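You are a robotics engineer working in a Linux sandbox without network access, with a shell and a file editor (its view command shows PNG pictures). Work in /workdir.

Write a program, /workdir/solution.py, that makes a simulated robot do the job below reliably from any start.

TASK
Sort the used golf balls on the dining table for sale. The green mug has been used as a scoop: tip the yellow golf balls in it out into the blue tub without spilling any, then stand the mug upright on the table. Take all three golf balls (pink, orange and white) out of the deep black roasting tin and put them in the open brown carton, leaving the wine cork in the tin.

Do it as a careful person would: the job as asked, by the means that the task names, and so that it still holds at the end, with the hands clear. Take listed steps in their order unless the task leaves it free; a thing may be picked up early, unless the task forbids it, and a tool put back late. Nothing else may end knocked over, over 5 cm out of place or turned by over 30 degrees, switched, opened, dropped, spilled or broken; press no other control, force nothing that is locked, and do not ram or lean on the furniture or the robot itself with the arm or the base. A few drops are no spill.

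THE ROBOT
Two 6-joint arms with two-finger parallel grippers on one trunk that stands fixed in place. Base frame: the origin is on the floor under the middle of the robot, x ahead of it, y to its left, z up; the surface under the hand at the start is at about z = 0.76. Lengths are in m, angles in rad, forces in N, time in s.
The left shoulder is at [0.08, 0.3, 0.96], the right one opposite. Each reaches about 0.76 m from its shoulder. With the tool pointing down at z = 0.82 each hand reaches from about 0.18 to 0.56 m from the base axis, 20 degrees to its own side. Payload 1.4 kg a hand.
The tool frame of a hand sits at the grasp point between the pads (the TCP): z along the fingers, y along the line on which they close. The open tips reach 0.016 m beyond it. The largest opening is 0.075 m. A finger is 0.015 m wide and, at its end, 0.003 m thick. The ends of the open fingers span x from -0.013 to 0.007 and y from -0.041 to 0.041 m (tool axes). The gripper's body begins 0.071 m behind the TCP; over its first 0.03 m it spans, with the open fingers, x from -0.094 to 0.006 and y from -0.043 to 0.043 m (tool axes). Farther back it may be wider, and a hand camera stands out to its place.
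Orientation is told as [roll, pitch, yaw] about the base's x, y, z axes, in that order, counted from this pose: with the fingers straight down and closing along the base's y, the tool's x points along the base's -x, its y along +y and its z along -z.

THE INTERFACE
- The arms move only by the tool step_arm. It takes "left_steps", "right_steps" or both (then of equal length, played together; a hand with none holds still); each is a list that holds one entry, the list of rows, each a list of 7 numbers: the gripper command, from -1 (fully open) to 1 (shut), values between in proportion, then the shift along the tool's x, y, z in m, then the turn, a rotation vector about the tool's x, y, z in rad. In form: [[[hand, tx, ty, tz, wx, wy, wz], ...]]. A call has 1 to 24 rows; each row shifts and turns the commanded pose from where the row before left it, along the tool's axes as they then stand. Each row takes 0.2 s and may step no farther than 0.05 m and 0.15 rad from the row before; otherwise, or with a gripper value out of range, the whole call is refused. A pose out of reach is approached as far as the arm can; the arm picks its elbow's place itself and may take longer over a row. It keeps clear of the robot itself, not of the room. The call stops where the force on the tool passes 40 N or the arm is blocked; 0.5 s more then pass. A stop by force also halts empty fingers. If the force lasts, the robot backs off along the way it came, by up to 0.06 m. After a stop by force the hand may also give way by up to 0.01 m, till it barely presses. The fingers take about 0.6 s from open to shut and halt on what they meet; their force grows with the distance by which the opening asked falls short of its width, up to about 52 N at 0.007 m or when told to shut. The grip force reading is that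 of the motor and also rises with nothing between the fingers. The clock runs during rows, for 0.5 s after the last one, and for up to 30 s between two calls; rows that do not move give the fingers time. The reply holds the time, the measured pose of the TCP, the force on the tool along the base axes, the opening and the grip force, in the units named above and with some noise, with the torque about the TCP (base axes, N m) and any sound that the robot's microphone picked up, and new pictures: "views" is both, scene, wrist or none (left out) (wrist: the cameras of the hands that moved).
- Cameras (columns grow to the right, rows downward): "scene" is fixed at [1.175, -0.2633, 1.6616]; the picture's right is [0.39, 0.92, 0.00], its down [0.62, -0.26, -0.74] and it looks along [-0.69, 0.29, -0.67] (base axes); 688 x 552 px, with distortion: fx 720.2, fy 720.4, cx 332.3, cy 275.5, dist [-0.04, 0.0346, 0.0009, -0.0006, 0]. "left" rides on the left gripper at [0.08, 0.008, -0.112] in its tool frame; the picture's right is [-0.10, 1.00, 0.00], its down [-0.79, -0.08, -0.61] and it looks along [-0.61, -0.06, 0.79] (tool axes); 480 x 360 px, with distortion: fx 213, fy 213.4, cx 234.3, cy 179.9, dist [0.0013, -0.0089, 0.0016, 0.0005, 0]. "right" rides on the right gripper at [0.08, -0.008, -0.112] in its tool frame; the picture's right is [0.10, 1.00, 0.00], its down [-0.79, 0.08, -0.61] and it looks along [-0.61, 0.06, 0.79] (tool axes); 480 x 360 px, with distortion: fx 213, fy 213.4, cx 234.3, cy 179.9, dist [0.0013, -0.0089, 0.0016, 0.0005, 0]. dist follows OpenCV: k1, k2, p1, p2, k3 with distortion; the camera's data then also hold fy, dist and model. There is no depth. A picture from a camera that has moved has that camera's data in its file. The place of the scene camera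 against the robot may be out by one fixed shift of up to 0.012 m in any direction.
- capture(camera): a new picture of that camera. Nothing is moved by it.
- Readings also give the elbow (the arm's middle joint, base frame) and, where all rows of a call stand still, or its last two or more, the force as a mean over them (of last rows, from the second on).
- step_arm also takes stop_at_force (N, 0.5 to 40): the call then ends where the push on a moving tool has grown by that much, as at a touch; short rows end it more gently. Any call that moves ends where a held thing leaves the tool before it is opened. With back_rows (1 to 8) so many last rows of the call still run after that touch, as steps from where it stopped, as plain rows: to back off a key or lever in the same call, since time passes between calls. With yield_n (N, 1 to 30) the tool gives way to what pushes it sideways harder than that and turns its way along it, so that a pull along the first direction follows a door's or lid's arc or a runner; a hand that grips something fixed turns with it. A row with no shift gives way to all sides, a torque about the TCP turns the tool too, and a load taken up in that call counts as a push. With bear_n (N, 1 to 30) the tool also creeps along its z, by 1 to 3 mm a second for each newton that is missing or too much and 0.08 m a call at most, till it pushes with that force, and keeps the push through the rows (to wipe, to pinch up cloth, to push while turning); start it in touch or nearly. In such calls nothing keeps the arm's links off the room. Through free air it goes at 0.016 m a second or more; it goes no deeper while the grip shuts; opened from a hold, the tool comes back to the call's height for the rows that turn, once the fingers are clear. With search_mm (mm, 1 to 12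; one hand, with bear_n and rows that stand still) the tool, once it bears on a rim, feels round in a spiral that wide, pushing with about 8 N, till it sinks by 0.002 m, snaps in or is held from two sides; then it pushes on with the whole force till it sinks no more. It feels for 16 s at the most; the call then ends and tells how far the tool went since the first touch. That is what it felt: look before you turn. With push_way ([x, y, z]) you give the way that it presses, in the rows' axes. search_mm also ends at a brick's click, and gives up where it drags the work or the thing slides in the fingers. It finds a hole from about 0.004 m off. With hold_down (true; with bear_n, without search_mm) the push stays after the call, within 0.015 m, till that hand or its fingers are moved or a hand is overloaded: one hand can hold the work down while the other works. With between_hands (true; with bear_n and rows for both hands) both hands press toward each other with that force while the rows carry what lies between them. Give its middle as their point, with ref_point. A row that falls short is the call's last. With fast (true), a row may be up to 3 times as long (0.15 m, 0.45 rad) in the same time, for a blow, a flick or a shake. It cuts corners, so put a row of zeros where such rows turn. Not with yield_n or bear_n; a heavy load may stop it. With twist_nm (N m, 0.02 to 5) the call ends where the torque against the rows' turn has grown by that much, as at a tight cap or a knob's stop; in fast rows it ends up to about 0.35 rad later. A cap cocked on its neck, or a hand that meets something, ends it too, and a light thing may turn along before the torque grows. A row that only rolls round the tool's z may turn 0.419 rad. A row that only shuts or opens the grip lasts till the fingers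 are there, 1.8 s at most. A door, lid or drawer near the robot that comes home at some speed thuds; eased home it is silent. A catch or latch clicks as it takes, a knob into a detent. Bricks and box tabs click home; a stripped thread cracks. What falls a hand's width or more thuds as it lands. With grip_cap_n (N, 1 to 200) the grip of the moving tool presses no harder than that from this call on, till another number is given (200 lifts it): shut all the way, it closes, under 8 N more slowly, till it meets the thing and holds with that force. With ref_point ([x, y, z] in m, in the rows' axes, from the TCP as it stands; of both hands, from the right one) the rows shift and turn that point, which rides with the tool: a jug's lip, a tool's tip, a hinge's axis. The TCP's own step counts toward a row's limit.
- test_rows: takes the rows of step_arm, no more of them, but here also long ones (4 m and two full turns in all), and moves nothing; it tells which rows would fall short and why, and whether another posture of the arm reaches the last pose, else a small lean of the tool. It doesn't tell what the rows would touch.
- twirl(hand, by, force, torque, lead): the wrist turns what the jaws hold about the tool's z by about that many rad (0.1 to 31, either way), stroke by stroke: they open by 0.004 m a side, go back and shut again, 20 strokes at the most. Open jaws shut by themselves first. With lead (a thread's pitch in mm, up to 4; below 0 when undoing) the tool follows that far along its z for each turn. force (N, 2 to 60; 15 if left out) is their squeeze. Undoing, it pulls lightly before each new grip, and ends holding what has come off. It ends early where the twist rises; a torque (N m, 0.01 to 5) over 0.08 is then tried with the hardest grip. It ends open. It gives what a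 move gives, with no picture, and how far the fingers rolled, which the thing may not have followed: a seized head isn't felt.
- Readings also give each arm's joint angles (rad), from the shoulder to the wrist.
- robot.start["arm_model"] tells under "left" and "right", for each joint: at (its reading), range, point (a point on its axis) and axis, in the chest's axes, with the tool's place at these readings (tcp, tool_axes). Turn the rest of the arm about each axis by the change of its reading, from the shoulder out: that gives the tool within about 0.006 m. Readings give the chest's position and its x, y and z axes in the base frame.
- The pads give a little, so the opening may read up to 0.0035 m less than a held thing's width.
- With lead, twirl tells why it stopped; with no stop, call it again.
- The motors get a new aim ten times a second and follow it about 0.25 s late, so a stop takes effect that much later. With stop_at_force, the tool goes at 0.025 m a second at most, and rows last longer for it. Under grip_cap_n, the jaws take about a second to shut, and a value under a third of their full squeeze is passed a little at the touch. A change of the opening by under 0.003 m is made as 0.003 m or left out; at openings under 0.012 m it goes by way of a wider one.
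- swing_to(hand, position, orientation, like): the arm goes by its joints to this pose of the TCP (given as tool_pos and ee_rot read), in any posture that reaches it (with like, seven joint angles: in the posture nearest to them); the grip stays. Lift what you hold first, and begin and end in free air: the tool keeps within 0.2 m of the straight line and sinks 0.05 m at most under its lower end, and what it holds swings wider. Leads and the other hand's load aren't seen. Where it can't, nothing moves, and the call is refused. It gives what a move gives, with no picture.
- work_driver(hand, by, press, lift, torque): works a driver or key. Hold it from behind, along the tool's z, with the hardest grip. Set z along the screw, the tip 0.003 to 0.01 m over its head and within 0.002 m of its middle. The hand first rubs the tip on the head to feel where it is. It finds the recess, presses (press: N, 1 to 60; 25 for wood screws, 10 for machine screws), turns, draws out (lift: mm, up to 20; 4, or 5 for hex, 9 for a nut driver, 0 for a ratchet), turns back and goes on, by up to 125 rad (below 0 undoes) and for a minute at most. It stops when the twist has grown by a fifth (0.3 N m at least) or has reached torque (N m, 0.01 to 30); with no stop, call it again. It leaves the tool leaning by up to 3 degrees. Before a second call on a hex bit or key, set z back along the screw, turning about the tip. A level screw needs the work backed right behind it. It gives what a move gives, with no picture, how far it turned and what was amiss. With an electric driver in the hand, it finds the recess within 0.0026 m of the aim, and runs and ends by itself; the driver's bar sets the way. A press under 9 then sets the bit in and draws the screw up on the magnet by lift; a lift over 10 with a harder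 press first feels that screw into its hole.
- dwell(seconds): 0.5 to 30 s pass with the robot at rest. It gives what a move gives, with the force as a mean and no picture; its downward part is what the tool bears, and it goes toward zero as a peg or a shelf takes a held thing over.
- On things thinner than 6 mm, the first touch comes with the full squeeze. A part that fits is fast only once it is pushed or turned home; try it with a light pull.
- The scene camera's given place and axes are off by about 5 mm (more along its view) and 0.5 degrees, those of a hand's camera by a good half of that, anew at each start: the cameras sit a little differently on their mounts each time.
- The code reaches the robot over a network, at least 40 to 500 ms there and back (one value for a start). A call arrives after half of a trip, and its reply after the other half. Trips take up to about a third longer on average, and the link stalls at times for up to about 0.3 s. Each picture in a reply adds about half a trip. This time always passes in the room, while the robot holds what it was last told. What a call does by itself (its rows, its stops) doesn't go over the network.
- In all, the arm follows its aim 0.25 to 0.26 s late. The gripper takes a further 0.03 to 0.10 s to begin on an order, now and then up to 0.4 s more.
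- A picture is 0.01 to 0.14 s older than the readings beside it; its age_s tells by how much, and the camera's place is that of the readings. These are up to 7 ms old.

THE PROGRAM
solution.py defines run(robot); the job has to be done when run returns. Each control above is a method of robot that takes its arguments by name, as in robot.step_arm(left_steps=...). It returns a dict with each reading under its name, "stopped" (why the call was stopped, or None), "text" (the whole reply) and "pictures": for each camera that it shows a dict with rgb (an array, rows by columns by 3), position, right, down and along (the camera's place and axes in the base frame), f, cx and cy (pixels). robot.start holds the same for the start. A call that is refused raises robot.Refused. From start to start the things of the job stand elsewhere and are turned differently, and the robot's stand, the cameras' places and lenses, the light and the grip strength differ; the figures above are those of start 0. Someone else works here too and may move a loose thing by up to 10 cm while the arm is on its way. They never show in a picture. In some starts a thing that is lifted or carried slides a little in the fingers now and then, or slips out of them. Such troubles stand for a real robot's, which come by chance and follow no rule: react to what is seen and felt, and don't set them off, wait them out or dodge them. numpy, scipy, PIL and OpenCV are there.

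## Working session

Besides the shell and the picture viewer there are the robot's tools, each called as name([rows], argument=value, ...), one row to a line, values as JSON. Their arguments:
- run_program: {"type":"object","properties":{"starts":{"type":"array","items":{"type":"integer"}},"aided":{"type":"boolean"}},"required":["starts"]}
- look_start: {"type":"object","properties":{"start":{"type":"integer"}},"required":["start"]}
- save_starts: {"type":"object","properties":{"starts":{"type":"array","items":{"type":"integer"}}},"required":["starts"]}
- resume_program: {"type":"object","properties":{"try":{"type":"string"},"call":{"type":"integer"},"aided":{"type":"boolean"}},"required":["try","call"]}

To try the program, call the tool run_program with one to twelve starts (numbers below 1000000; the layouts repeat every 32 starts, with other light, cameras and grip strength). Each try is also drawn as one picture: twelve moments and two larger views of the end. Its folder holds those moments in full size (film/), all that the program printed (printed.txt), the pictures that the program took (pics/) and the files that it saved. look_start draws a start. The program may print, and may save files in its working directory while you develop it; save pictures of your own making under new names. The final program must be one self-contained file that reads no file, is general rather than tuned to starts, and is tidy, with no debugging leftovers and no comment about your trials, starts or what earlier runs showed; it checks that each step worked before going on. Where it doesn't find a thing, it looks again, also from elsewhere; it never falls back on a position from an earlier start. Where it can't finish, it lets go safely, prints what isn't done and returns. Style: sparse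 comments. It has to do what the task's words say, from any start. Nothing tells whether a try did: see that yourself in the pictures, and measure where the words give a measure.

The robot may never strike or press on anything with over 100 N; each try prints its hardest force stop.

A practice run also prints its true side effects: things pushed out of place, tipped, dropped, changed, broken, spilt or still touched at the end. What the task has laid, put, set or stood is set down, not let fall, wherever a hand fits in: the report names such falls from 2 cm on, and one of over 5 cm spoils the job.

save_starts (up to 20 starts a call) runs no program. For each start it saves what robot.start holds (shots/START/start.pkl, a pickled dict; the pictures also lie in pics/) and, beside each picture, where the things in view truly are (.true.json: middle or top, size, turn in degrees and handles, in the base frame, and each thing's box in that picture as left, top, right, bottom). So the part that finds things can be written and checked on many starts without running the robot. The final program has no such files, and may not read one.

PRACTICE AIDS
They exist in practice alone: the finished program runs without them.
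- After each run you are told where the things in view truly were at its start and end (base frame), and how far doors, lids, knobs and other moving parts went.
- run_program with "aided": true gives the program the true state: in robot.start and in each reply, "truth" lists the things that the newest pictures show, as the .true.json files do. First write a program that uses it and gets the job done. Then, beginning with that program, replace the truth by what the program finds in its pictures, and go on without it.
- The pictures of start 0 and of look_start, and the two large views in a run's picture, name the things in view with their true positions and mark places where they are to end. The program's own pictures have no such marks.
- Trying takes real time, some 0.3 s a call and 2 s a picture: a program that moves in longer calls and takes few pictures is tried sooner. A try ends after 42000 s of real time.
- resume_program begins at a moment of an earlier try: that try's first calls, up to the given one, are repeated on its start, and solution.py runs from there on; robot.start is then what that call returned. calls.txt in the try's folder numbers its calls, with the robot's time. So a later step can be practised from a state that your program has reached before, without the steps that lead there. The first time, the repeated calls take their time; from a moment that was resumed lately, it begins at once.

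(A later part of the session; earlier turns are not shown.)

run_program(starts=[1026,1046,1051,1035,1055,1050,1025,1043,1047,1028,1033,1039], aided=true)

```text
start 1026: the program ran to its end; ended at 206 s after 132 calls; force stops 0; side effects: none; picture: runs/025_start1026/film.png
truly, at the start (base frame, m): mug middle [0.586, -0.249, 0.807], turned -179.0 degrees; clean-ball tub middle [0.619, -0.077, 0.782], turned -94.0 degrees; golf ball middle [0.601, -0.262, 0.822], turned 22.0 degrees; dining table top [0.555, 0.0, 0.76], turned -89.0 degrees; muddy golf ball middle [0.481, 0.199, 0.785], turned -89.0 degrees; sale carton middle [0.481, -0.081, 0.782], turned -89.0 degrees; muddy golf ball middle [0.621, 0.201, 0.785], turned -89.0 degrees; muddy golf ball middle [0.551, 0.2, 0.785], turned -89.0 degrees; roasting tin middle [0.548, 0.2, 0.797], turned -89.0 degrees; wine cork middle [0.662, 0.137, 0.786], turned -89.0 degrees; monoxide detector test button middle [0.72, 0.289, 0.797], slid to -0.0 (shut 0.0, open 0.003); monoxide detector middle [0.752, 0.319, 0.777], turned -89.0 degrees; muddy golf ball middle [0.73, 0.459, 0.784], turned -4.0 degrees; battery tester middle [0.747, 0.172, 0.777], turned -89.0 degrees; monoxide detector battery flap middle [0.779, 0.319, 0.798], turned to -0.0 degrees (shut 0.0, open 120.0); food pouch middle [0.78, -0.306, 0.767]
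truly, at the end (base frame, m): mug middle [0.588, -0.252, 0.807], turned -175.0 degrees; clean-ball tub middle [0.619, -0.074, 0.782], turned -94.0 degrees; muddy golf ball middle [0.637, -0.074, 0.785], turned 83.0 degrees; golf ball middle [0.583, -0.035, 0.785], turned -114.0 degrees; dining table top [0.555, 0.0, 0.76], turned -89.0 degrees; muddy golf ball middle [0.503, -0.053, 0.785], turned -91.0 degrees; sale carton middle [0.481, -0.081, 0.782], turned -89.0 degrees; muddy golf ball middle [0.47, -0.08, 0.785], turned -78.0 degrees; muddy golf ball middle [0.504, -0.107, 0.785], turned -107.0 degrees; roasting tin middle [0.548, 0.2, 0.797], turned -89.0 degrees
truly, parts that move: monoxide detector test button slides from 0 (shut) to 3 (open) mm: -0 at the start, -0 to -0 on the way, -0 at the end; monoxide detector battery flap turns from 0 (shut) to 120 (open) degrees: -0 at the start, -0 to -0 on the way, -0 at the end; vacuum sealer start button slides from 0 (shut) to 3 (open) mm: -0 at the start, -0 to -0 on the way, -0 at the end; label printer freezer button slides from 0 (shut) to 3 (open) mm: -0 at the start, -0 to -0 on the way, -0 at the end; label printer wine button slides from 0 (shut) to 3 (open) mm: -0 at the start, -0 to -0 on the way, -0 at the end; label printer balls button slides from 0 (shut) to 3 (open) mm: -0 at the start, -0 to -0 on the way, -0 at the end; label printer power switch turns from -9 (shut) to 9 (open) degrees: -9 at the start, -9 to -9 on the way, -9 at the end; battery tester contact slider slides from 0 (shut) to 10 (open) mm: 0 at the start, 0 to 0 on the way, 0 at the end
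Done.
calls 133 real 559 {'step_arm': 477, 'capture': 55}

start 1046: the program ran to its end; ended at 197 s after 118 calls; force stops 0; side effects: none; picture: runs/025_start1046/film.png
truly, at the start (base frame, m): mug middle [0.59, -0.206, 0.807], turned -175.0 degrees; clean-ball tub middle [0.597, 0.019, 0.782], turned 9.0 degrees; muddy golf ball middle [0.609, -0.192, 0.788], turned -71.0 degrees; golf ball middle [0.606, -0.218, 0.822], turned 26.0 degrees; dining table top [0.539, 0.04, 0.76], turned -85.0 degrees; muddy golf ball middle [0.451, 0.233, 0.785], turned -85.0 degrees; sale carton middle [0.472, -0.046, 0.782], turned -85.0 degrees; muddy golf ball middle [0.59, 0.246, 0.785], turned -85.0 degrees; muddy golf ball middle [0.52, 0.24, 0.785], turned -85.0 degrees; roasting tin middle [0.517, 0.239, 0.797], turned -85.0 degrees; wine cork middle [0.636, 0.185, 0.786], turned -85.0 degrees; monoxide detector test button middle [0.682, 0.341, 0.797], slid to -0.0 (shut 0.0, open 0.003); monoxide detector middle [0.711, 0.373, 0.777], turned -85.0 degrees; battery tester middle [0.717, 0.227, 0.777], turned -85.0 degrees; monoxide detector battery flap middle [0.738, 0.376, 0.798], turned to -0.0 degrees (shut 0.0, open 120.0); muddy golf ball middle [0.679, 0.512, 0.784], turned 1.0 degrees
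truly, at the end (base frame, m): mug middle [0.589, -0.23, 0.807], turned -171.0 degrees; clean-ball tub middle [0.595, 0.024, 0.782], turned 8.0 degrees; muddy golf ball middle [0.641, -0.01, 0.785], turned -90.0 degrees; golf ball middle [0.579, -0.019, 0.785], turned 57.0 degrees; dining table top [0.539, 0.04, 0.76], turned -85.0 degrees; muddy golf ball middle [0.491, -0.004, 0.785], turned -84.0 degrees; sale carton middle [0.472, -0.046, 0.782], turned -85.0 degrees; muddy golf ball middle [0.452, -0.029, 0.785], turned -74.0 degrees; muddy golf ball middle [0.493, -0.07, 0.785], turned -88.0 degrees; roasting tin middle [0.517, 0.239, 0.797], turned -85.0 degrees; monoxide detector test button middle [0.682, 0.341, 0.797], slid to -0.0 (shut 0.0, open 0.003); muddy golf ball middle [0.679, 0.512, 0.784], turned 1.0 degrees
truly, parts that move: monoxide detector test button slides from 0 (shut) to 3 (open) mm: -0 at the start, -0 to -0 on the way, -0 at the end; monoxide detector battery flap turns from 0 (shut) to 120 (open) degrees: -0 at the start, -0 to -0 on the way, -0 at the end; vacuum sealer start button slides from 0 (shut) to 3 (open) mm: -0 at the start, -0 to -0 on the way, -0 at the end; label printer balls button slides from 0 (shut) to 3 (open) mm: -0 at the start, -0 to -0 on the way, -0 at the end; label printer wine button slides from 0 (shut) to 3 (open) mm: -0 at the start, -0 to -0 on the way, -0 at the end; label printer freezer button slides from 0 (shut) to 3 (open) mm: -0 at the start, -0 to -0 on the way, -0 at the end; label printer power switch turns from -9 (shut) to 9 (open) degrees: -9 at the start, -9 to -9 on the way, -9 at the end; battery tester contact slider slides from 0 (shut) to 10 (open) mm: 0 at the start, 0 to 0 on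 the way, 0 at the end
Done.
calls 119 real 524 {'step_arm': 443, 'capture': 59}

start 1051: the program ran to its end; ended at 211 s after 125 calls; force stops 0; side effects: none; picture: runs/025_start1051/film.png
truly, at the start (base frame, m): mug middle [0.584, -0.187, 0.807], turned -173.0 degrees; clean-ball tub middle [0.596, -0.003, 0.782], turned 4.0 degrees; muddy golf ball middle [0.603, -0.173, 0.788], turned -70.0 degrees; golf ball middle [0.6, -0.199, 0.822], turned 27.0 degrees; dining table top [0.527, 0.058, 0.76], turned -83.0 degrees; muddy golf ball middle [0.434, 0.248, 0.785], turned -83.0 degrees; sale carton middle [0.462, -0.031, 0.782], turned -83.0 degrees; muddy golf ball middle [0.573, 0.265, 0.785], turned -83.0 degrees; muddy golf ball middle [0.503, 0.256, 0.785], turned -83.0 degrees; roasting tin middle [0.5, 0.256, 0.797], turned -83.0 degrees; wine cork middle [0.62, 0.205, 0.786], turned -83.0 degrees; monoxide detector test button middle [0.662, 0.362, 0.797], slid to -0.0 (shut 0.0, open 0.003); monoxide detector middle [0.691, 0.394, 0.777], turned -83.0 degrees; battery tester middle [0.701, 0.249, 0.777], turned -83.0 degrees; monoxide detector battery flap middle [0.717, 0.398, 0.798], turned to -0.0 degrees (shut 0.0, open 120.0); battery tester contact slider middle [0.723, 0.217, 0.801], slid to 0.0 (shut 0.0, open 0.01)
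truly, at the end (base frame, m): mug middle [0.583, -0.19, 0.807], turned -170.0 degrees; clean-ball tub middle [0.594, 0.002, 0.782], turned 5.0 degrees; muddy golf ball middle [0.637, -0.035, 0.785], turned 18.0 degrees; golf ball middle [0.552, 0.031, 0.785], turned 167.0 degrees; dining table top [0.527, 0.058, 0.76], turned -83.0 degrees; muddy golf ball middle [0.489, -0.074, 0.785], turned -94.0 degrees; sale carton middle [0.462, -0.031, 0.782], turned -83.0 degrees; muddy golf ball middle [0.443, -0.045, 0.785], turned -77.0 degrees; muddy golf ball middle [0.479, -0.001, 0.785], turned -85.0 degrees; roasting tin middle [0.5, 0.256, 0.797], turned -83.0 degrees; monoxide detector test button middle [0.662, 0.362, 0.797], slid to -0.0 (shut 0.0, open 0.003); wine cork middle [0.62, 0.205, 0.786], turned -83.0 degrees; muddy golf ball middle [0.655, 0.532, 0.784], turned 2.0 degrees; monoxide detector middle [0.691, 0.394, 0.777], turned -83.0 degrees; monoxide detector battery flap middle [0.717, 0.398, 0.798], turned to -0.0 degrees (shut 0.0, open 120.0)
truly, parts that move: monoxide detector test button slides from 0 (shut) to 3 (open) mm: -0 at the start, -0 to -0 on the way, -0 at the end; monoxide detector battery flap turns from 0 (shut) to 120 (open) degrees: -0 at the start, -0 to -0 on the way, -0 at the end; battery tester contact slider slides from 0 (shut) to 10 (open) mm: 0 at the start, 0 to 0 on the way, 0 at the end; vacuum sealer start button slides from 0 (shut) to 3 (open) mm: -0 at the start, -0 to -0 on the way, -0 at the end; label printer balls button slides from 0 (shut) to 3 (open) mm: -0 at the start, -0 to -0 on the way, -0 at the end; label printer wine button slides from 0 (shut) to 3 (open) mm: -0 at the start, -0 to -0 on the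 way, -0 at the end; label printer freezer button slides from 0 (shut) to 3 (open) mm: -0 at the start, -0 to -0 on the way, -0 at the end; label printer power switch turns from -9 (shut) to 9 (open) degrees: -9 at the start, -9 to -9 on the way, -9 at the end
Done.
calls 126 real 570 {'step_arm': 477, 'capture': 64}

start 1035: the program ran to its end; ended at 228 s after 122 calls; force stops 0; side effects: none; picture: runs/025_start1035/film.png
truly, at the start (base frame, m): mug middle [0.58, -0.202, 0.807], turned -175.0 degrees; clean-ball tub middle [0.602, -0.066, 0.782], turned -170.0 degrees; golf ball middle [0.596, -0.214, 0.822], turned 26.0 degrees; dining table top [0.531, 0.045, 0.76], turned -85.0 degrees; muddy golf ball middle [0.443, 0.238, 0.785], turned -85.0 degrees; sale carton middle [0.463, -0.042, 0.782], turned -85.0 degrees; muddy golf ball middle [0.583, 0.25, 0.785], turned -85.0 degrees; muddy golf ball middle [0.513, 0.244, 0.785], turned -85.0 degrees; roasting tin middle [0.51, 0.244, 0.797], turned -85.0 degrees; wine cork middle [0.628, 0.189, 0.786], turned -85.0 degrees; monoxide detector test button middle [0.675, 0.345, 0.797], slid to -0.0 (shut 0.0, open 0.003); monoxide detector middle [0.705, 0.376, 0.777], turned -85.0 degrees; battery tester middle [0.71, 0.23, 0.777], turned -85.0 degrees; monoxide detector battery flap middle [0.731, 0.379, 0.798], turned to -0.0 degrees (shut 0.0, open 120.0); battery tester contact slider middle [0.731, 0.198, 0.801], slid to 0.0 (shut 0.0, open 0.01); muddy golf ball middle [0.673, 0.515, 0.784], turned 0.0 degrees
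truly, at the end (base frame, m): mug middle [0.575, -0.205, 0.807], turned -171.0 degrees; clean-ball tub middle [0.602, -0.065, 0.782], turned -170.0 degrees; muddy golf ball middle [0.6, -0.05, 0.785], turned -151.0 degrees; golf ball middle [0.557, -0.036, 0.785], turned -31.0 degrees; dining table top [0.531, 0.045, 0.76], turned -85.0 degrees; muddy golf ball middle [0.48, -0.007, 0.785], turned -87.0 degrees; sale carton middle [0.463, -0.042, 0.782], turned -85.0 degrees; muddy golf ball middle [0.45, -0.044, 0.785], turned -76.0 degrees; muddy golf ball middle [0.491, -0.064, 0.785], turned -74.0 degrees; roasting tin middle [0.51, 0.244, 0.797], turned -85.0 degrees; monoxide detector test button middle [0.675, 0.345, 0.797], slid to -0.0 (shut 0.0, open 0.003); muddy golf ball middle [0.673, 0.515, 0.784], turned 0.0 degrees; wine cork middle [0.628, 0.189, 0.786], turned -85.0 degrees; monoxide detector middle [0.705, 0.376, 0.777], turned -85.0 degrees
truly, parts that move: monoxide detector test button slides from 0 (shut) to 3 (open) mm: -0 at the start, -0 to -0 on the way, -0 at the end; monoxide detector battery flap turns from 0 (shut) to 120 (open) degrees: -0 at the start, -0 to -0 on the way, -0 at the end; battery tester contact slider slides from 0 (shut) to 10 (open) mm: 0 at the start, 0 to 0 on the way, 0 at the end; vacuum sealer start button slides from 0 (shut) to 3 (open) mm: -0 at the start, -0 to -0 on the way, -0 at the end; label printer wine button slides from 0 (shut) to 3 (open) mm: -0 at the start, -0 to -0 on the way, -0 at the end; label printer balls button slides from 0 (shut) to 3 (open) mm: -0 at the start, -0 to -0 on the way, -0 at the end; label printer freezer button slides from 0 (shut) to 3 (open) mm: -0 at the start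, -0 to -0 on the way, -0 at the end; label printer power switch turns from -9 (shut) to 9 (open) degrees: -9 at the start, -9 to -9 on the way, -9 at the end
Done.
calls 123 real 608 {'step_arm': 496, 'capture': 80}

start 1055: the program ran to its end; ended at 212 s after 121 calls; force stops 0; side effects: none; picture: runs/025_start1055/film.png
truly, at the start (base frame, m): mug middle [0.574, -0.135, 0.807], turned -174.0 degrees; clean-ball tub middle [0.582, 0.069, 0.782], turned 97.0 degrees; golf ball middle [0.59, -0.147, 0.822], turned 27.0 degrees; dining table top [0.52, 0.11, 0.76], turned -84.0 degrees; muddy golf ball middle [0.429, 0.302, 0.785], turned -84.0 degrees; sale carton middle [0.454, 0.023, 0.782], turned -84.0 degrees; muddy golf ball middle [0.568, 0.317, 0.785], turned -84.0 degrees; muddy golf ball middle [0.498, 0.309, 0.785], turned -84.0 degrees; roasting tin middle [0.495, 0.309, 0.797], turned -84.0 degrees; wine cork middle [0.614, 0.256, 0.786], turned -84.0 degrees; monoxide detector test button middle [0.658, 0.413, 0.797], slid to -0.0 (shut 0.0, open 0.003); battery tester middle [0.695, 0.299, 0.777], turned -84.0 degrees; battery tester contact slider middle [0.717, 0.267, 0.801], slid to 0.0 (shut 0.0, open 0.01); monoxide detector middle [0.687, 0.445, 0.777], turned -84.0 degrees; pound coin middle [0.697, 0.189, 0.765], turned -142.0 degrees; one penny coin middle [0.7, 0.16, 0.765], turned 98.0 degrees
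truly, at the end (base frame, m): mug middle [0.572, -0.138, 0.807], turned -171.0 degrees; clean-ball tub middle [0.579, 0.072, 0.782], turned 96.0 degrees; muddy golf ball middle [0.561, 0.074, 0.785], turned -167.0 degrees; golf ball middle [0.534, 0.107, 0.785], turned -100.0 degrees; dining table top [0.52, 0.11, 0.76], turned -84.0 degrees; muddy golf ball middle [0.468, 0.07, 0.785], turned -75.0 degrees; sale carton middle [0.454, 0.023, 0.782], turned -84.0 degrees; muddy golf ball middle [0.433, 0.014, 0.785], turned -93.0 degrees; muddy golf ball middle [0.479, 0.002, 0.785], turned -77.0 degrees; roasting tin middle [0.495, 0.309, 0.797], turned -84.0 degrees; wine cork middle [0.614, 0.256, 0.786], turned -84.0 degrees; monoxide detector test button middle [0.658, 0.413, 0.797], slid to -0.0 (shut 0.0, open 0.003); monoxide detector middle [0.687, 0.445, 0.777], turned -84.0 degrees; muddy golf ball middle [0.652, 0.583, 0.784], turned 1.0 degrees
truly, parts that move: monoxide detector test button slides from 0 (shut) to 3 (open) mm: -0 at the start, -0 to -0 on the way, -0 at the end; battery tester contact slider slides from 0 (shut) to 10 (open) mm: 0 at the start, 0 to 0 on the way, 0 at the end; vacuum sealer start button slides from 0 (shut) to 3 (open) mm: -0 at the start, -0 to -0 on the way, -0 at the end; vacuum sealer stop button slides from 0 (shut) to 3 (open) mm: -0 at the start, -0 to -0 on the way, -0 at the end; label printer balls button slides from 0 (shut) to 3 (open) mm: -0 at the start, -0 to -0 on the way, -0 at the end; label printer wine button slides from 0 (shut) to 3 (open) mm: -0 at the start, -0 to -0 on the way, -0 at the end; label printer power switch turns from -9 (shut) to 9 (open) degrees: -9 at the start, -9 to -9 on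 the way, -9 at the end; label printer freezer button slides from 0 (shut) to 3 (open) mm: -0 at the start, -0 to -0 on the way, -0 at the end
Done.
calls 122 real 546 {'step_arm': 449, 'capture': 65}

start 1050: the program ran to its end; ended at 201 s after 115 calls; force stops 0; side effects: none; picture: runs/025_start1050/film.png
truly, at the start (base frame, m): mug middle [0.502, -0.352, 0.807], turned 173.0 degrees; clean-ball tub middle [0.564, -0.097, 0.782], turned 84.0 degrees; muddy golf ball middle [0.524, -0.342, 0.788], turned -84.0 degrees; golf ball middle [0.515, -0.367, 0.822], turned 14.0 degrees; dining table top [0.504, -0.1, 0.76], turned -97.0 degrees; muddy golf ball middle [0.459, 0.107, 0.785], turned -97.0 degrees; sale carton middle [0.415, -0.184, 0.782], turned 75.0 degrees; muddy golf ball middle [0.598, 0.09, 0.785], turned -97.0 degrees; muddy golf ball middle [0.528, 0.098, 0.785], turned -97.0 degrees; roasting tin middle [0.525, 0.099, 0.797], turned -97.0 degrees; vacuum sealer start button middle [0.615, -0.708, 0.882], slid to -0.0 (shut 0.0, open 0.003); monoxide detector test button middle [0.707, 0.163, 0.797], slid to -0.0 (shut 0.0, open 0.003); muddy golf ball middle [0.74, 0.331, 0.784], turned -12.0 degrees; monoxide detector middle [0.743, 0.188, 0.777], turned -97.0 degrees; vacuum sealer stop button middle [0.608, -0.767, 0.882], slid to -0.0 (shut 0.0, open 0.003); wine cork middle [0.63, 0.021, 0.786], turned -97.0 degrees
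truly, at the end (base frame, m): mug middle [0.499, -0.356, 0.807], turned 177.0 degrees; clean-ball tub middle [0.565, -0.094, 0.782], turned 84.0 degrees; muddy golf ball middle [0.577, -0.109, 0.785], turned -56.0 degrees; golf ball middle [0.523, -0.13, 0.785], turned 102.0 degrees; dining table top [0.504, -0.1, 0.76], turned -97.0 degrees; muddy golf ball middle [0.435, -0.233, 0.785], turned -115.0 degrees; sale carton middle [0.426, -0.182, 0.782], turned 71.0 degrees; muddy golf ball middle [0.42, -0.18, 0.785], turned -86.0 degrees; muddy golf ball middle [0.462, -0.153, 0.785], turned -114.0 degrees; roasting tin middle [0.525, 0.099, 0.797], turned -97.0 degrees; food pouch middle [0.686, -0.434, 0.767]; vacuum sealer start button middle [0.615, -0.708, 0.882], slid to -0.0 (shut 0.0, open 0.003)
truly, parts that move: vacuum sealer start button slides from 0 (shut) to 3 (open) mm: -0 at the start, -0 to -0 on the way, -0 at the end; monoxide detector test button slides from 0 (shut) to 3 (open) mm: -0 at the start, -0 to -0 on the way, -0 at the end; vacuum sealer stop button slides from 0 (shut) to 3 (open) mm: -0 at the start, -0 to -0 on the way, -0 at the end; label printer balls button slides from 0 (shut) to 3 (open) mm: -0 at the start, -0 to -0 on the way, -0 at the end; label printer wine button slides from 0 (shut) to 3 (open) mm: -0 at the start, -0 to -0 on the way, -0 at the end; label printer power switch turns from -9 (shut) to 9 (open) degrees: -9 at the start, -9 to -9 on the way, -9 at the end; label printer freezer button slides from 0 (shut) to 3 (open) mm: -0 at the start, -0 to -0 on the way, -0 at the end; label printer roll cover turns from 0 (shut) to 100 (open) degrees: -0 at the start, -0 to -0 on the way, -0 at the end
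Done.
calls 116 real 525 {'step_arm': 434, 'capture': 63}

start 1025: the program ran to its end; ended at 406 s after 296 calls; force stops 1, the hardest at 51 N; side effects: muddy ball on the floor; muddy ball on the floor; muddy ball on the floor; clean tub was pushed out of place; sale box was pushed out of place; cork was pushed out of place; picture: runs/025_start1025/film.png
truly, at the start (base frame, m): mug middle [0.541, -0.341, 0.807], turned 174.0 degrees; clean-ball tub middle [0.58, -0.174, 0.782], turned -96.0 degrees; golf ball middle [0.554, -0.355, 0.822], turned 15.0 degrees; dining table top [0.538, -0.089, 0.76], turned -96.0 degrees; muddy golf ball middle [0.489, 0.117, 0.785], turned -96.0 degrees; sale carton middle [0.449, -0.13, 0.782], turned -90.0 degrees; muddy golf ball middle [0.628, 0.103, 0.785], turned -96.0 degrees; muddy golf ball middle [0.558, 0.11, 0.785], turned -96.0 degrees; roasting tin middle [0.555, 0.11, 0.797], turned -96.0 degrees; monoxide detector test button middle [0.736, 0.178, 0.797], slid to -0.0 (shut 0.0, open 0.003); vacuum sealer start button middle [0.662, -0.694, 0.882], slid to -0.0 (shut 0.0, open 0.003); muddy golf ball middle [0.765, 0.346, 0.784], turned -10.0 degrees; wine cork middle [0.661, 0.034, 0.786], turned -96.0 degrees; monoxide detector middle [0.771, 0.204, 0.777], turned -96.0 degrees; vacuum sealer stop button middle [0.656, -0.754, 0.882], slid to -0.0 (shut 0.0, open 0.003); monoxide detector battery flap middle [0.798, 0.202, 0.798], turned to -0.0 degrees (shut 0.0, open 120.0)
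truly, at the end (base frame, m): mug middle [0.541, -0.345, 0.807], turned 178.0 degrees; clean-ball tub middle [0.588, -0.226, 0.782], turned -77.0 degrees; muddy golf ball middle [0.604, -0.242, 0.785], turned -31.0 degrees; golf ball middle [0.552, -0.246, 0.785], turned -48.0 degrees; dining table top [0.538, -0.089, 0.76], turned -96.0 degrees; sale carton middle [0.427, -0.293, 0.782], turned -96.0 degrees; muddy golf ball middle [0.601, -2.569, 0.021], turned -151.0 degrees; monoxide detector test button middle [0.736, 0.178, 0.797], slid to -0.0 (shut 0.0, open 0.003); battery tester middle [0.749, 0.06, 0.777], turned -96.0 degrees; battery tester contact slider middle [0.764, 0.023, 0.801], slid to 0.0 (shut 0.0, open 0.01); pound coin middle [0.728, -0.049, 0.765], turned -154.0 degrees; monoxide detector middle [0.771, 0.204, 0.777], turned -96.0 degrees; one penny coin middle [0.726, -0.078, 0.765], turned 87.0 degrees; two pence coin middle [0.758, -0.052, 0.765], turned -102.0 degrees; ten pence coin middle [0.723, -0.107, 0.765], turned 146.0 degrees; monoxide detector battery flap middle [0.798, 0.202, 0.798], turned to -0.0 degrees (shut 0.0, open 120.0)
truly, parts that move: monoxide detector test button slides from 0 (shut) to 3 (open) mm: -0 at the start, -0 to -0 on the way, -0 at the end; vacuum sealer start button slides from 0 (shut) to 3 (open) mm: -0 at the start, -0 to -0 on the way, -0 at the end; vacuum sealer stop button slides from 0 (shut) to 3 (open) mm: -0 at the start, -0 to -0 on the way, -0 at the end; monoxide detector battery flap turns from 0 (shut) to 120 (open) degrees: -0 at the start, -0 to -0 on the way, -0 at the end; label printer balls button slides from 0 (shut) to 3 (open) mm: -0 at the start, -0 to -0 on the way, -0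 at the end; label printer wine button slides from 0 (shut) to 3 (open) mm: -0 at the start, -0 to -0 on the way, -0 at the end; label printer power switch turns from -9 (shut) to 9 (open) degrees: -9 at the start, -9 to -9 on the way, -9 at the end; label printer freezer button slides from 0 (shut) to 3 (open) mm: -0 at the start, -0 to -0 on the way, -0 at the end
the carton is not to be found
the carton is not to be found
   STOPPED 144 stopped in row 1 (right hand): the force on the tool passed its limit at 51 N (the readings are from after the stop); the commanded pose is now the measured one
the right arm was stopped: stopped in row 1 (right hand): the force on the tool passed its limit at 51 N (the readings are from after the stop); the commanded pose is now the measured one
the orange ball has left the hand
the orange ball is not in the hand
the orange ball is not in the hand
the orange ball is not where it was
the white ball is not where it was
the white ball is not where it was
the white ball is not where it was
the white ball is not where it was
the white ball is not where it was
the pink ball is not where it was
the pink ball is not in the hand
   heard 281 thud
the tin is not to be found
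Not done: putting the tin's balls in the carton (not seen in the carton: orange, white, pink)
calls 297 real 1093 {'step_arm': 910, 'capture': 133}

start 1043: the program ran to its end; ended at 206 s after 109 calls; force stops 0; side effects: none; picture: runs/025_start1043/film.png
truly, at the start (base frame, m): mug middle [0.551, -0.281, 0.807], turned 180.0 degrees; clean-ball tub middle [0.585, -0.108, 0.782], turned -178.0 degrees; muddy golf ball middle [0.572, -0.269, 0.788], turned -77.0 degrees; golf ball middle [0.566, -0.294, 0.822], turned 20.0 degrees; dining table top [0.524, -0.031, 0.76], turned -90.0 degrees; muddy golf ball middle [0.455, 0.169, 0.785], turned -90.0 degrees; sale carton middle [0.449, -0.111, 0.782], turned -90.0 degrees; muddy golf ball middle [0.595, 0.169, 0.785], turned -90.0 degrees; muddy golf ball middle [0.525, 0.169, 0.785], turned -90.0 degrees; roasting tin middle [0.522, 0.169, 0.797], turned -90.0 degrees; monoxide detector test button middle [0.695, 0.255, 0.797], slid to -0.0 (shut 0.0, open 0.003); wine cork middle [0.635, 0.104, 0.786], turned -90.0 degrees; monoxide detector middle [0.728, 0.284, 0.777], turned -90.0 degrees; muddy golf ball middle [0.709, 0.425, 0.784], turned -5.0 degrees; monoxide detector battery flap middle [0.755, 0.284, 0.798], turned to -0.0 degrees (shut 0.0, open 120.0); food pouch middle [0.744, -0.341, 0.767]
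truly, at the end (base frame, m): mug middle [0.55, -0.284, 0.807], turned -177.0 degrees; clean-ball tub middle [0.584, -0.103, 0.782], turned -177.0 degrees; muddy golf ball middle [0.578, -0.099, 0.785], turned 136.0 degrees; golf ball middle [0.542, -0.074, 0.785], turned -110.0 degrees; dining table top [0.524, -0.031, 0.76], turned -90.0 degrees; muddy golf ball middle [0.469, -0.076, 0.785], turned -90.0 degrees; sale carton middle [0.449, -0.111, 0.782], turned -90.0 degrees; muddy golf ball middle [0.43, -0.095, 0.785], turned -80.0 degrees; muddy golf ball middle [0.47, -0.136, 0.785], turned -92.0 degrees; roasting tin middle [0.522, 0.169, 0.797], turned -90.0 degrees
truly, parts that move: monoxide detector test button slides from 0 (shut) to 3 (open) mm: -0 at the start, -0 to -0 on the way, -0 at the end; monoxide detector battery flap turns from 0 (shut) to 120 (open) degrees: -0 at the start, -0 to -0 on the way, -0 at the end; label printer balls button slides from 0 (shut) to 3 (open) mm: -0 at the start, -0 to -0 on the way, -0 at the end; label printer wine button slides from 0 (shut) to 3 (open) mm: -0 at the start, -0 to -0 on the way, -0 at the end; label printer power switch turns from -9 (shut) to 9 (open) degrees: -9 at the start, -9 to -9 on the way, -9 at the end; label printer freezer button slides from 0 (shut) to 3 (open) mm: -0 at the start, -0 to -0 on the way, -0 at the end; battery tester contact slider slides from 0 (shut) to 10 (open) mm: 0 at the start, 0 to 0 on the way, 0 at the end
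Done.
calls 110 real 545 {'step_arm': 451, 'capture': 72}

start 1047: the program ran to its end; ended at 234 s after 131 calls; force stops 0; side effects: none; picture: runs/025_start1047/film.png
truly, at the start (base frame, m): mug middle [0.556, -0.262, 0.807], turned -178.0 degrees; clean-ball tub middle [0.572, -0.091, 0.782], turned -88.0 degrees; muddy golf ball middle [0.576, -0.249, 0.788], turned -74.0 degrees; golf ball middle [0.571, -0.275, 0.822], turned 23.0 degrees; dining table top [0.518, -0.014, 0.76], turned -88.0 degrees; muddy golf ball middle [0.44, 0.183, 0.785], turned -88.0 degrees; sale carton middle [0.439, -0.078, 0.782], turned -84.0 degrees; muddy golf ball middle [0.58, 0.189, 0.785], turned -88.0 degrees; muddy golf ball middle [0.51, 0.186, 0.785], turned -88.0 degrees; roasting tin middle [0.507, 0.186, 0.797], turned -88.0 degrees; monoxide detector test button middle [0.676, 0.279, 0.797], slid to -0.0 (shut 0.0, open 0.003); wine cork middle [0.622, 0.126, 0.786], turned -88.0 degrees; monoxide detector middle [0.707, 0.31, 0.777], turned -88.0 degrees; muddy golf ball middle [0.682, 0.45, 0.784], turned -2.0 degrees; monoxide detector battery flap middle [0.734, 0.311, 0.798], turned to -0.0 degrees (shut 0.0, open 120.0); battery tester middle [0.706, 0.163, 0.777], turned -88.0 degrees
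truly, at the end (base frame, m): mug middle [0.555, -0.266, 0.807], turned -176.0 degrees; clean-ball tub middle [0.57, -0.086, 0.782], turned -87.0 degrees; muddy golf ball middle [0.584, -0.126, 0.785], turned -116.0 degrees; golf ball middle [0.548, -0.079, 0.785], turned 8.0 degrees; dining table top [0.518, -0.014, 0.76], turned -88.0 degrees; muddy golf ball middle [0.463, -0.099, 0.785], turned -84.0 degrees; sale carton middle [0.439, -0.078, 0.782], turned -84.0 degrees; muddy golf ball middle [0.416, -0.072, 0.785], turned -63.0 degrees; muddy golf ball middle [0.454, -0.047, 0.785], turned -86.0 degrees; roasting tin middle [0.507, 0.186, 0.797], turned -88.0 degrees; monoxide detector test button middle [0.676, 0.279, 0.797], slid to -0.0 (shut 0.0, open 0.003); muddy golf ball middle [0.682, 0.45, 0.784], turned -2.0 degrees; monoxide detector middle [0.707, 0.31, 0.777], turned -88.0 degrees
truly, parts that move: monoxide detector test button slides from 0 (shut) to 3 (open) mm: -0 at the start, -0 to -0 on the way, -0 at the end; monoxide detector battery flap turns from 0 (shut) to 120 (open) degrees: -0 at the start, -0 to -0 on the way, -0 at the end; label printer balls button slides from 0 (shut) to 3 (open) mm: -0 at the start, -0 to -0 on the way, -0 at the end; label printer wine button slides from 0 (shut) to 3 (open) mm: -0 at the start, -0 to -0 on the way, -0 at the end; label printer freezer button slides from 0 (shut) to 3 (open) mm: -0 at the start, -0 to -0 on the way, -0 at the end; label printer power switch turns from -9 (shut) to 9 (open) degrees: -9 at the start, -9 to -9 on the way, -9 at the end; battery tester contact slider slides from 0 (shut) to 10 (open) mm: 0 at the start, 0 to 0 on the way, 0 at the end
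Done.
calls 132 real 581 {'step_arm': 483, 'capture': 76}

start 1028: the program ran to its end; ended at 229 s after 110 calls; force stops 0; side effects: none; picture: runs/025_start1028/film.png
truly, at the start (base frame, m): mug middle [0.531, -0.239, 0.807], turned -177.0 degrees; clean-ball tub middle [0.556, -0.112, 0.782], turned 7.0 degrees; muddy golf ball middle [0.551, -0.225, 0.788], turned -74.0 degrees; golf ball middle [0.547, -0.251, 0.822], turned 24.0 degrees; dining table top [0.491, 0.01, 0.76], turned -87.0 degrees; muddy golf ball middle [0.41, 0.205, 0.785], turned -87.0 degrees; sale carton middle [0.42, -0.074, 0.782], turned -87.0 degrees; muddy golf ball middle [0.55, 0.213, 0.785], turned -87.0 degrees; muddy golf ball middle [0.48, 0.209, 0.785], turned -87.0 degrees; roasting tin middle [0.477, 0.209, 0.797], turned -87.0 degrees; monoxide detector test button middle [0.645, 0.304, 0.797], slid to -0.0 (shut 0.0, open 0.003); wine cork middle [0.593, 0.15, 0.786], turned -87.0 degrees; monoxide detector middle [0.676, 0.335, 0.777], turned -87.0 degrees; monoxide detector battery flap middle [0.703, 0.336, 0.798], turned to -0.0 degrees (shut 0.0, open 120.0); battery tester middle [0.676, 0.189, 0.777], turned -87.0 degrees; muddy golf ball middle [0.649, 0.475, 0.784], turned -2.0 degrees
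truly, at the end (base frame, m): mug middle [0.531, -0.24, 0.807], turned -174.0 degrees; clean-ball tub middle [0.556, -0.107, 0.782], turned 8.0 degrees; muddy golf ball middle [0.568, -0.146, 0.785], turned -115.0 degrees; golf ball middle [0.559, -0.103, 0.785], turned 142.0 degrees; dining table top [0.491, 0.01, 0.76], turned -87.0 degrees; muddy golf ball middle [0.439, -0.102, 0.785], turned -86.0 degrees; sale carton middle [0.42, -0.074, 0.782], turned -87.0 degrees; muddy golf ball middle [0.399, -0.067, 0.785], turned -77.0 degrees; muddy golf ball middle [0.439, -0.051, 0.785], turned -86.0 degrees; roasting tin middle [0.477, 0.209, 0.797], turned -87.0 degrees; monoxide detector test button middle [0.645, 0.304, 0.797], slid to -0.0 (shut 0.0, open 0.003); muddy golf ball middle [0.649, 0.475, 0.784], turned -2.0 degrees; monoxide detector middle [0.676, 0.335, 0.777], turned -87.0 degrees; wine cork middle [0.593, 0.15, 0.786], turned -87.0 degrees
truly, parts that move: monoxide detector test button slides from 0 (shut) to 3 (open) mm: -0 at the start, -0 to -0 on the way, -0 at the end; monoxide detector battery flap turns from 0 (shut) to 120 (open) degrees: -0 at the start, -0 to -0 on the way, -0 at the end; vacuum sealer start button slides from 0 (shut) to 3 (open) mm: -0 at the start, -0 to -0 on the way, -0 at the end; label printer balls button slides from 0 (shut) to 3 (open) mm: -0 at the start, -0 to -0 on the way, -0 at the end; label printer wine button slides from 0 (shut) to 3 (open) mm: -0 at the start, -0 to -0 on the way, -0 at the end; label printer freezer button slides from 0 (shut) to 3 (open) mm: -0 at the start, -0 to -0 on the way, -0 at the end; label printer power switch turns from -9 (shut) to 9 (open) degrees: -9 at the start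, -9 to -9 on the way, -9 at the end; battery tester contact slider slides from 0 (shut) to 10 (open) mm: 0 at the start, 0 to 0 on the way, 0 at the end
Done.
calls 111 real 586 {'step_arm': 482, 'capture': 83}

start 1033: the program ran to its end; ended at 201 s after 117 calls; force stops 0; side effects: none; picture: runs/025_start1033/film.png
truly, at the start (base frame, m): mug middle [0.537, -0.266, 0.807], turned 174.0 degrees; clean-ball tub middle [0.6, -0.017, 0.782], turned -4.0 degrees; golf ball middle [0.55, -0.281, 0.822], turned 15.0 degrees; dining table top [0.536, -0.015, 0.76], turned -96.0 degrees; muddy golf ball middle [0.487, 0.191, 0.785], turned -96.0 degrees; sale carton middle [0.445, -0.075, 0.782], turned -96.0 degrees; muddy golf ball middle [0.626, 0.177, 0.785], turned -96.0 degrees; muddy golf ball middle [0.556, 0.184, 0.785], turned -96.0 degrees; roasting tin middle [0.553, 0.184, 0.797], turned -96.0 degrees; wine cork middle [0.659, 0.108, 0.786], turned -96.0 degrees; food pouch middle [0.722, -0.346, 0.767]; monoxide detector test button middle [0.734, 0.252, 0.797], slid to -0.0 (shut 0.0, open 0.003); monoxide detector middle [0.77, 0.277, 0.777], turned -96.0 degrees; muddy golf ball middle [0.765, 0.42, 0.784], turned -11.0 degrees; battery tester middle [0.747, 0.133, 0.777], turned -96.0 degrees; monoxide detector battery flap middle [0.796, 0.275, 0.798], turned to -0.0 degrees (shut 0.0, open 120.0)
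truly, at the end (base frame, m): mug middle [0.536, -0.27, 0.807], turned 177.0 degrees; clean-ball tub middle [0.599, -0.015, 0.782], turned -4.0 degrees; muddy golf ball middle [0.626, -0.013, 0.785], turned 115.0 degrees; golf ball middle [0.563, 0.028, 0.785], turned 19.0 degrees; dining table top [0.536, -0.015, 0.76], turned -96.0 degrees; muddy golf ball middle [0.463, -0.123, 0.785], turned -106.0 degrees; sale carton middle [0.445, -0.075, 0.782], turned -96.0 degrees; muddy golf ball middle [0.424, -0.09, 0.785], turned -87.0 degrees; muddy golf ball middle [0.472, -0.044, 0.785], turned -76.0 degrees; roasting tin middle [0.553, 0.184, 0.797], turned -96.0 degrees; vacuum sealer start button middle [0.656, -0.621, 0.882], slid to -0.0 (shut 0.0, open 0.003)
truly, parts that move: monoxide detector test button slides from 0 (shut) to 3 (open) mm: -0 at the start, -0 to -0 on the way, -0 at the end; monoxide detector battery flap turns from 0 (shut) to 120 (open) degrees: -0 at the start, -0 to -0 on the way, -0 at the end; label printer balls button slides from 0 (shut) to 3 (open) mm: -0 at the start, -0 to -0 on the way, -0 at the end; vacuum sealer start button slides from 0 (shut) to 3 (open) mm: -0 at the start, -0 to -0 on the way, -0 at the end; label printer wine button slides from 0 (shut) to 3 (open) mm: -0 at the start, -0 to -0 on the way, -0 at the end; label printer power switch turns from -9 (shut) to 9 (open) degrees: -9 at the start, -9 to -9 on the way, -9 at the end; label printer freezer button slides from 0 (shut) to 3 (open) mm: -0 at the start, -0 to -0 on the way, -0 at the end; battery tester contact slider slides from 0 (shut) to 10 (open) mm: 0 at the start, 0 to 0 on the way, 0 at the end
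Done.
calls 118 real 517 {'step_arm': 428, 'capture': 64}

start 1039: the program ran to its end; ended at 198 s after 117 calls; force stops 0; side effects: none; picture: runs/025_start1039/film.png
truly, at the start (base frame, m): mug middle [0.548, -0.333, 0.807], turned 176.0 degrees; clean-ball tub middle [0.595, -0.151, 0.782], turned -89.0 degrees; golf ball middle [0.562, -0.347, 0.822], turned 16.0 degrees; dining table top [0.54, -0.081, 0.76], turned -94.0 degrees; muddy golf ball middle [0.486, 0.124, 0.785], turned -94.0 degrees; sale carton middle [0.459, -0.155, 0.782], turned -94.0 degrees; muddy golf ball middle [0.626, 0.113, 0.785], turned -94.0 degrees; muddy golf ball middle [0.556, 0.118, 0.785], turned -94.0 degrees; roasting tin middle [0.553, 0.118, 0.797], turned -94.0 degrees; monoxide detector test button middle [0.732, 0.191, 0.797], slid to -0.0 (shut 0.0, open 0.003); wine cork middle [0.661, 0.045, 0.786], turned -94.0 degrees; muddy golf ball middle [0.758, 0.359, 0.784], turned -9.0 degrees; monoxide detector middle [0.767, 0.217, 0.777], turned -94.0 degrees; vacuum sealer start button middle [0.676, -0.684, 0.882], slid to -0.0 (shut 0.0, open 0.003); vacuum sealer stop button middle [0.671, -0.743, 0.882], slid to -0.0 (shut 0.0, open 0.003); monoxide detector battery flap middle [0.794, 0.215, 0.798], turned to -0.0 degrees (shut 0.0, open 120.0)
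truly, at the end (base frame, m): mug middle [0.546, -0.335, 0.807], turned 179.0 degrees; clean-ball tub middle [0.595, -0.148, 0.782], turned -89.0 degrees; muddy golf ball middle [0.599, -0.156, 0.785], turned -61.0 degrees; golf ball middle [0.586, -0.108, 0.785], turned -25.0 degrees; dining table top [0.54, -0.081, 0.76], turned -94.0 degrees; muddy golf ball middle [0.475, -0.182, 0.785], turned -108.0 degrees; sale carton middle [0.459, -0.155, 0.782], turned -94.0 degrees; muddy golf ball middle [0.438, -0.147, 0.785], turned -85.0 degrees; muddy golf ball middle [0.48, -0.128, 0.785], turned -90.0 degrees; roasting tin middle [0.553, 0.118, 0.797], turned -94.0 degrees
truly, parts that move: monoxide detector test button slides from 0 (shut) to 3 (open) mm: -0 at the start, -0 to -0 on the way, -0 at the end; vacuum sealer start button slides from 0 (shut) to 3 (open) mm: -0 at the start, -0 to -0 on the way, -0 at the end; vacuum sealer stop button slides from 0 (shut) to 3 (open) mm: -0 at the start, -0 to -0 on the way, -0 at the end; monoxide detector battery flap turns from 0 (shut) to 120 (open) degrees: -0 at the start, -0 to -0 on the way, -0 at the end; label printer balls button slides from 0 (shut) to 3 (open) mm: -0 at the start, -0 to -0 on the way, -0 at the end; label printer wine button slides from 0 (shut) to 3 (open) mm: -0 at the start, -0 to -0 on the way, -0 at the end; label printer freezer button slides from 0 (shut) to 3 (open) mm: -0 at the start, -0 to -0 on the way, -0 at the end; label printer power switch turns from -9 (shut) to 9 (open) degrees: -9 at the start, -9 to -9 on the way, -9 at the end
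Done.
calls 118 real 522 {'step_arm': 439, 'capture': 57}
```

```bash
cd /workdir/dev; cp lib.py lib_old.py; python3 tm.py $(ls ../runs | grep ^025) | cut -c1-900; python3 rp.py 025_start1025 2>&1 | cut -c1-150 | awk '$1>=44 && $1<=150 || $1=="the"' | head -90
```

```text
## 025_start1025 15 rw 9.2 | 19 mug 542 -347 822 179 2 | 21 mug 533 -289 818 143 3 | 24 mug 566 -266 841 169 58 | 33 mug 532 -287 827 145 2 | 33 tub 581 -170 782 -96 0 | 36 mug 542 -343 824 178 1 | 43 mug 541 -345 807 178 0 | 68 lw 40.9 | 75 tub 589 -222 782 -77 0 | 75 carton 454 -258 782 -77 0 | 75 tin 513 -70 797 -77 0 | 75 cork 638 -109 786 -77 0 | 121 tub 588 -226 782 -77 0 | 121 carton 455 -263 782 -76 0 | 121 tin 507 -74 797 -78 0 | 121 cork 631 -113 786 -77 0 | 144 STOP stopped in row 1 (right hand): the force on the tool passed  | 144 rw 45.4 | 145 rw 0.0 | 148 carton 427 -293 782 -96 0 | 148 tin 508 -52 797 -83 0 | 148 cork 629 -103 786 -83 0 | 174 lw 1.1 | 178 tin 488 -61 797 -83 0 | 178 cork 609 -112 786 -83 0 | 191 lw 0.0 | 195 tin 485 -64 797 -83 0 | 195 cork 605 -115 786 -83 0 | 200 cork 451 -105 776 -94 90 | 200 tin 465 -71 797 -83 0 | 213 tin 462 -67 797 -83 0 | 213 cork 
## 025_start1026 20 rw 7.9 | 24 mug 588 -252 826 -177 1 | 26 mug 584 -191 826 152 3 | 30 mug 623 -169 851 172 59 | 39 mug 587 -187 828 144 3 | 39 tub 619 -74 782 -94 0 | 42 mug 588 -249 825 -177 2 | 49 mug 588 -252 807 -175 0 | 69 lw 41.6 | 90 lw 41.4 | 116 lw 41.6
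## 025_start1028 14 rw 9.2 | 18 mug 534 -243 823 -174 2 | 20 mug 520 -227 819 154 3 | 24 mug 553 -206 846 178 59 | 33 mug 519 -225 825 155 2 | 33 tub 556 -107 782 8 0 | 36 mug 531 -238 822 -174 1 | 43 mug 531 -240 807 -174 0 | 61 lw 41.6 | 78 lw 41.2 | 98 lw 41.6
## 025_start1033 17 rw 9.1 | 21 mug 534 -270 821 178 3 | 23 mug 571 -133 828 149 2 | 26 mug 615 -101 854 -175 58 | 35 mug 568 -131 826 149 2 | 38 mug 537 -268 823 177 0 | 45 mug 536 -270 807 177 0 | 63 lw 41.4 | 83 lw 41.2 | 103 lw 41.4
## 025_start1035 17 rw 8.6 | 21 mug 578 -205 823 -173 2 | 23 mug 569 -187 821 156 3 | 26 mug 610 -159 842 -172 58 | 35 mug 568 -185 831 157 2 | 38 mug 579 -204 827 -172 1 | 45 mug 575 -205 807 -171 0 | 65 lw 41.3 | 85 lw 41.3 | 106 lw 41.7
## 025_start1039 16 rw 7.9 | 20 mug 545 -340 822 -176 2 | 22 mug 547 -265 835 149 3 | 26 mug 583 -241 848 173 58 | 35 mug 546 -263 841 150 2 | 35 tub 595 -148 782 -89 0 | 38 mug 548 -334 823 179 1 | 45 mug 546 -335 807 179 0 | 65 lw 41.5 | 82 lw 41.0 | 103 lw 41.2
## 025_start1043 14 rw 8.3 | 18 mug 550 -287 824 -174 2 | 20 mug 549 -225 820 148 3 | 23 mug 594 -201 848 -176 57 | 32 mug 549 -224 828 151 2 | 32 tub 584 -103 782 -177 0 | 35 mug 550 -281 824 -177 0 | 42 mug 550 -284 807 -177 0 | 59 lw 41.6 | 77 lw 41.3 | 93 lw 41.8
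## 025_start1046 19 rw 8.1 | 23 mug 592 -208 828 -174 1 | 25 mug 584 -91 831 148 3 | 29 mug 623 -60 847 -174 59 | 38 mug 581 -90 835 149 3 | 38 tub 595 24 782 8 0 | 41 mug 590 -226 828 -172 1 | 48 mug 589 -230 807 -171 0 | 65 lw 41.5 | 84 lw 41.3 | 104 lw 41.7
## 025_start1047 19 rw 8.4 | 23 mug 558 -266 826 -174 2 | 25 mug 540 -205 825 149 3 | 27 rw 7.3 | 28 mug 581 -181 857 177 56 | 30 mug 576 -183 847 177 56 | 39 mug 536 -204 828 151 2 | 39 tub 570 -86 782 -87 0 | 42 mug 555 -263 823 -176 0 | 49 mug 555 -266 807 -176 0 | 66 lw 41.6 | 91 lw 41.4 | 115 lw 41.6
## 025_start1050 14 rw 9.0 | 18 mug 500 -357 826 178 2 | 20 mug 530 -215 824 154 3 | 24 mug 561 -188 850 178 58 | 33 mug 527 -216 826 155 2 | 33 tub 564 -94 782 84 0 | 36 mug 499 -354 821 177 1 | 43 mug 499 -356 807 177 0 | 60 lw 41.3 | 80 lw 41.3 | 91 carton 425 -180 782 71 0 | 101 lw 41.6
## 025_start1051 19 rw 9.0 | 23 mug 583 -190 823 -172 2 | 25 mug 588 -110 830 145 4 | 30 mug 629 -85 855 -175 59 | 39 mug 582 -107 830 145 5 | 39 tub 594 2 782 5 0 | 42 mug 580 -188 816 -171 2 | 49 mug 583 -190 807 -170 0 | 68 lw 41.3 | 87 lw 41.3 | 110 lw 41.7
## 025_start1055 19 rw 9.5 | 23 mug 576 -136 822 -176 2 | 25 mug 569 -49 824 147 4 | 29 mug 613 -11 847 -164 58 | 38 mug 565 -47 830 148 3 | 38 tub 579 72 782 96 0 | 41 mug 574 -135 828 -171 1 | 48 mug 572 -138 807 -171 0 | 65 lw 41.5 | 87 lw 41.5 | 108 lw 41.5
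47 locate [-11.   7.  15.] [ 0.7 -1.6  0.1]
47 left learn [ 0.5 -2.3  0.5 -0.1  1.3  0.2] [ -0.  -0.   0. -10.   7.] res [2]
47 refit carton err [-4.  3. -0.] 3.0 met 0.68 seen 1.00 lean [-1.3  1.1]
47 carton err [  2. -13.  -8.] 5.0 met 0.59 seen 1.00 lean [-2.8  1.2]
47 orange [-5. 11.  1.] in tool [ -9.2   5.7 270.2]
47 white [-4. 12.  1.] [  60. -175.   -1.] [  48. -244.   -1.] in tool [-73.9  24.6 290.3]
47 pink [-3. 12.  1.] in tool [-139.3   43.7  310.8]
50 locate [2. 7. 1.] [2.2 1.4 0.3]
50 left learn [ 0.1 -1.4 -0.2  0.3  0.1 -0. ] [ 1. -2. -4. -4. 16.] res [4, 6]
50 refit carton err [-4. 13. 10.] 0.9 met 0.73 seen 1.00 lean [-0.7 -0.4]
50 carton err [-4. 13. 10.] 0.9 met 0.73 seen 1.00 lean [-0.7 -0.4]
50 orange 
50 white 
50 pink 
52 refit tub err [-0. 14. 11.] 2.6 met 0.97 seen 1.00 lean [ 0.5 -0.7]
52 yellow [16. -5.  2.] [15. -0.  1.] in tool [-24.1 -24.7 177.2]
55 refit tin err [ 3. 14.  1.] 0.9 met 0.84 seen 0.86 lean [ 0.2 -1. ]
55 cork [array([ 6., 13., -2.])]
55 orange [-3. 12.  2.] in tool [ 45.6 -18.  197.8]
55 white [-2. 13.  1.] in tool [-15.3  -0.3 226.6]
55 pink [-2. 14.  1.] in tool [-76.3  17.6 255.8]
55 plan [0.483 0.129 0.79 ] yaw -7 lean 10 room 0.023
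57 orange [ 0. 10.  5.] in tool [ 5.8 -1.5 71.7]
62 orange [9. 8. 2.] in tool [-9.4 -0.4 10.3]
67 orange [ 4. 12.  5.] in tool [-2.5  1.1  5.8]
70 plan [ 0.46  -0.14   0.795] yaw -18 lean 50 room 0.004
75 refit carton err [ -6. 147.  -0.] 0.2 met 0.16 seen 0.69 lean [ 0.5 -0.6]
77 refit carton err [-22. 149.  31.] 0.1 met 0.35 seen 0.80 lean [0.9 0.1]
77 carton NONE
80 carton NONE
83 carton NONE
86 carton NONE
89 carton NONE
92 carton NONE
the carton is not to be found
the carton is not to be found
93 plan [0.482 0.109 0.789] yaw -31 lean 20 room 0.015
98 refit tin err [ 19. 166.  -3.] -18.3 met 0.11 seen 0.60 lean [-0.3 -0.6]
100 refit tin err [  3. 208.  -1.] -0.8 met 0.22 seen 0.33 lean [ 0.  -0.6]
100 tin err [14. -0. -9.] 6.3 met 0.60 seen 0.51 lean [-1.3  1.2]
102 refit tin err [30. 45.  3.] 1.6 met 0.65 seen 0.33 lean [-0.6  0.7]
102 tin err [0. 2. 4.] 0.8 met 0.92 seen 0.62 lean [-0.4  0.6]
102 plan [ 0.442 -0.152  0.791] yaw -67 lean 44 room 0.000
107 refit tin err [-4. -2.  5.] 1.8 met 1.00 seen 0.18 lean [ 0.4 -0.4]
109 refit tin err [ 0. 10.  7.] 1.1 met 0.90 seen 0.58 lean [-0.2  0.8]
109 plan [ 0.443 -0.146  0.793] yaw -66 lean 44 room 0.000
113 refit tin err [-5.  4.  8.] 1.2 met 0.95 seen 0.14 lean [ 0.2 -0.2]
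115 refit tin err [-0. 11.  7.] 1.0 met 0.93 seen 0.61 lean [-0.3  0.6]
115 plan [ 0.442 -0.145  0.793] yaw -66 lean 44 room 0.000
121 orange [-2.  5. 10.] in tool [28.2  3.1 38.9]
123 refit tin err [ 0. 14.  8.] 1.3 met 0.93 seen 0.79 lean [-0.7 -0.6]
123 cork [array([-2., 17., -2.])]
123 orange [2. 9. 2.] in tool [ -19.5 -103.9  216.6]
123 white [-1. 14.  3.] in tool [  6.5  26.6 204.3]
123 pink [ 1. 15.  2.] in tool [-40.9  71.1 226.5]
126 carton err [-1. 18. -4.] -0.1 met 0.65 seen 1.00 lean [ 1.  -0.8]
128 refit carton err [-1. 15. -4.] -0.1 met 0.78 seen 1.00 lean [ 0.5 -0.9]
128 plan [ 0.445 -0.144  0.79 ] yaw -23 lean 10 room 0.000
133 orange [-8. 18. -1.] in tool [20.7  4.5 73.3]
138 orange [-11.  19.  -3.] in tool [17.4  4.9 31.3]
143 orange [-12.  19.  -3.] in tool [18.4  5.  30.2]
the right arm was stopped: stopped in row 1 (right hand): the force on the tool passed its limit at 51 N (the readings are from after the stop); the c
144 plan [ 0.463 -0.222  0.781] yaw 34 lean 50 room 0.003
148 refit carton err [ 41.  32. -11.] 12.5 met 0.32 seen 0.60 lean [ 0.6 -5.1]
150 refit carton err [26. 37.  2.] 24.5 met 0.37 seen 0.93 lean [-0.4 -0.4]
150 carton err [-6. 17. -3.] -0.2 met 0.76 seen 0.82 lean [0.8 0.7]
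the orange ball has left the hand
the orange ball is not in the hand
the orange ball is not in the hand
the orange ball is not where it was
the white ball is not where it was
the white ball is not where it was
the white ball is not where it was
the white ball is not where it was
the white ball is not where it was
the pink ball is not where it was
the pink ball is not in the hand
the tin is not to be found
```

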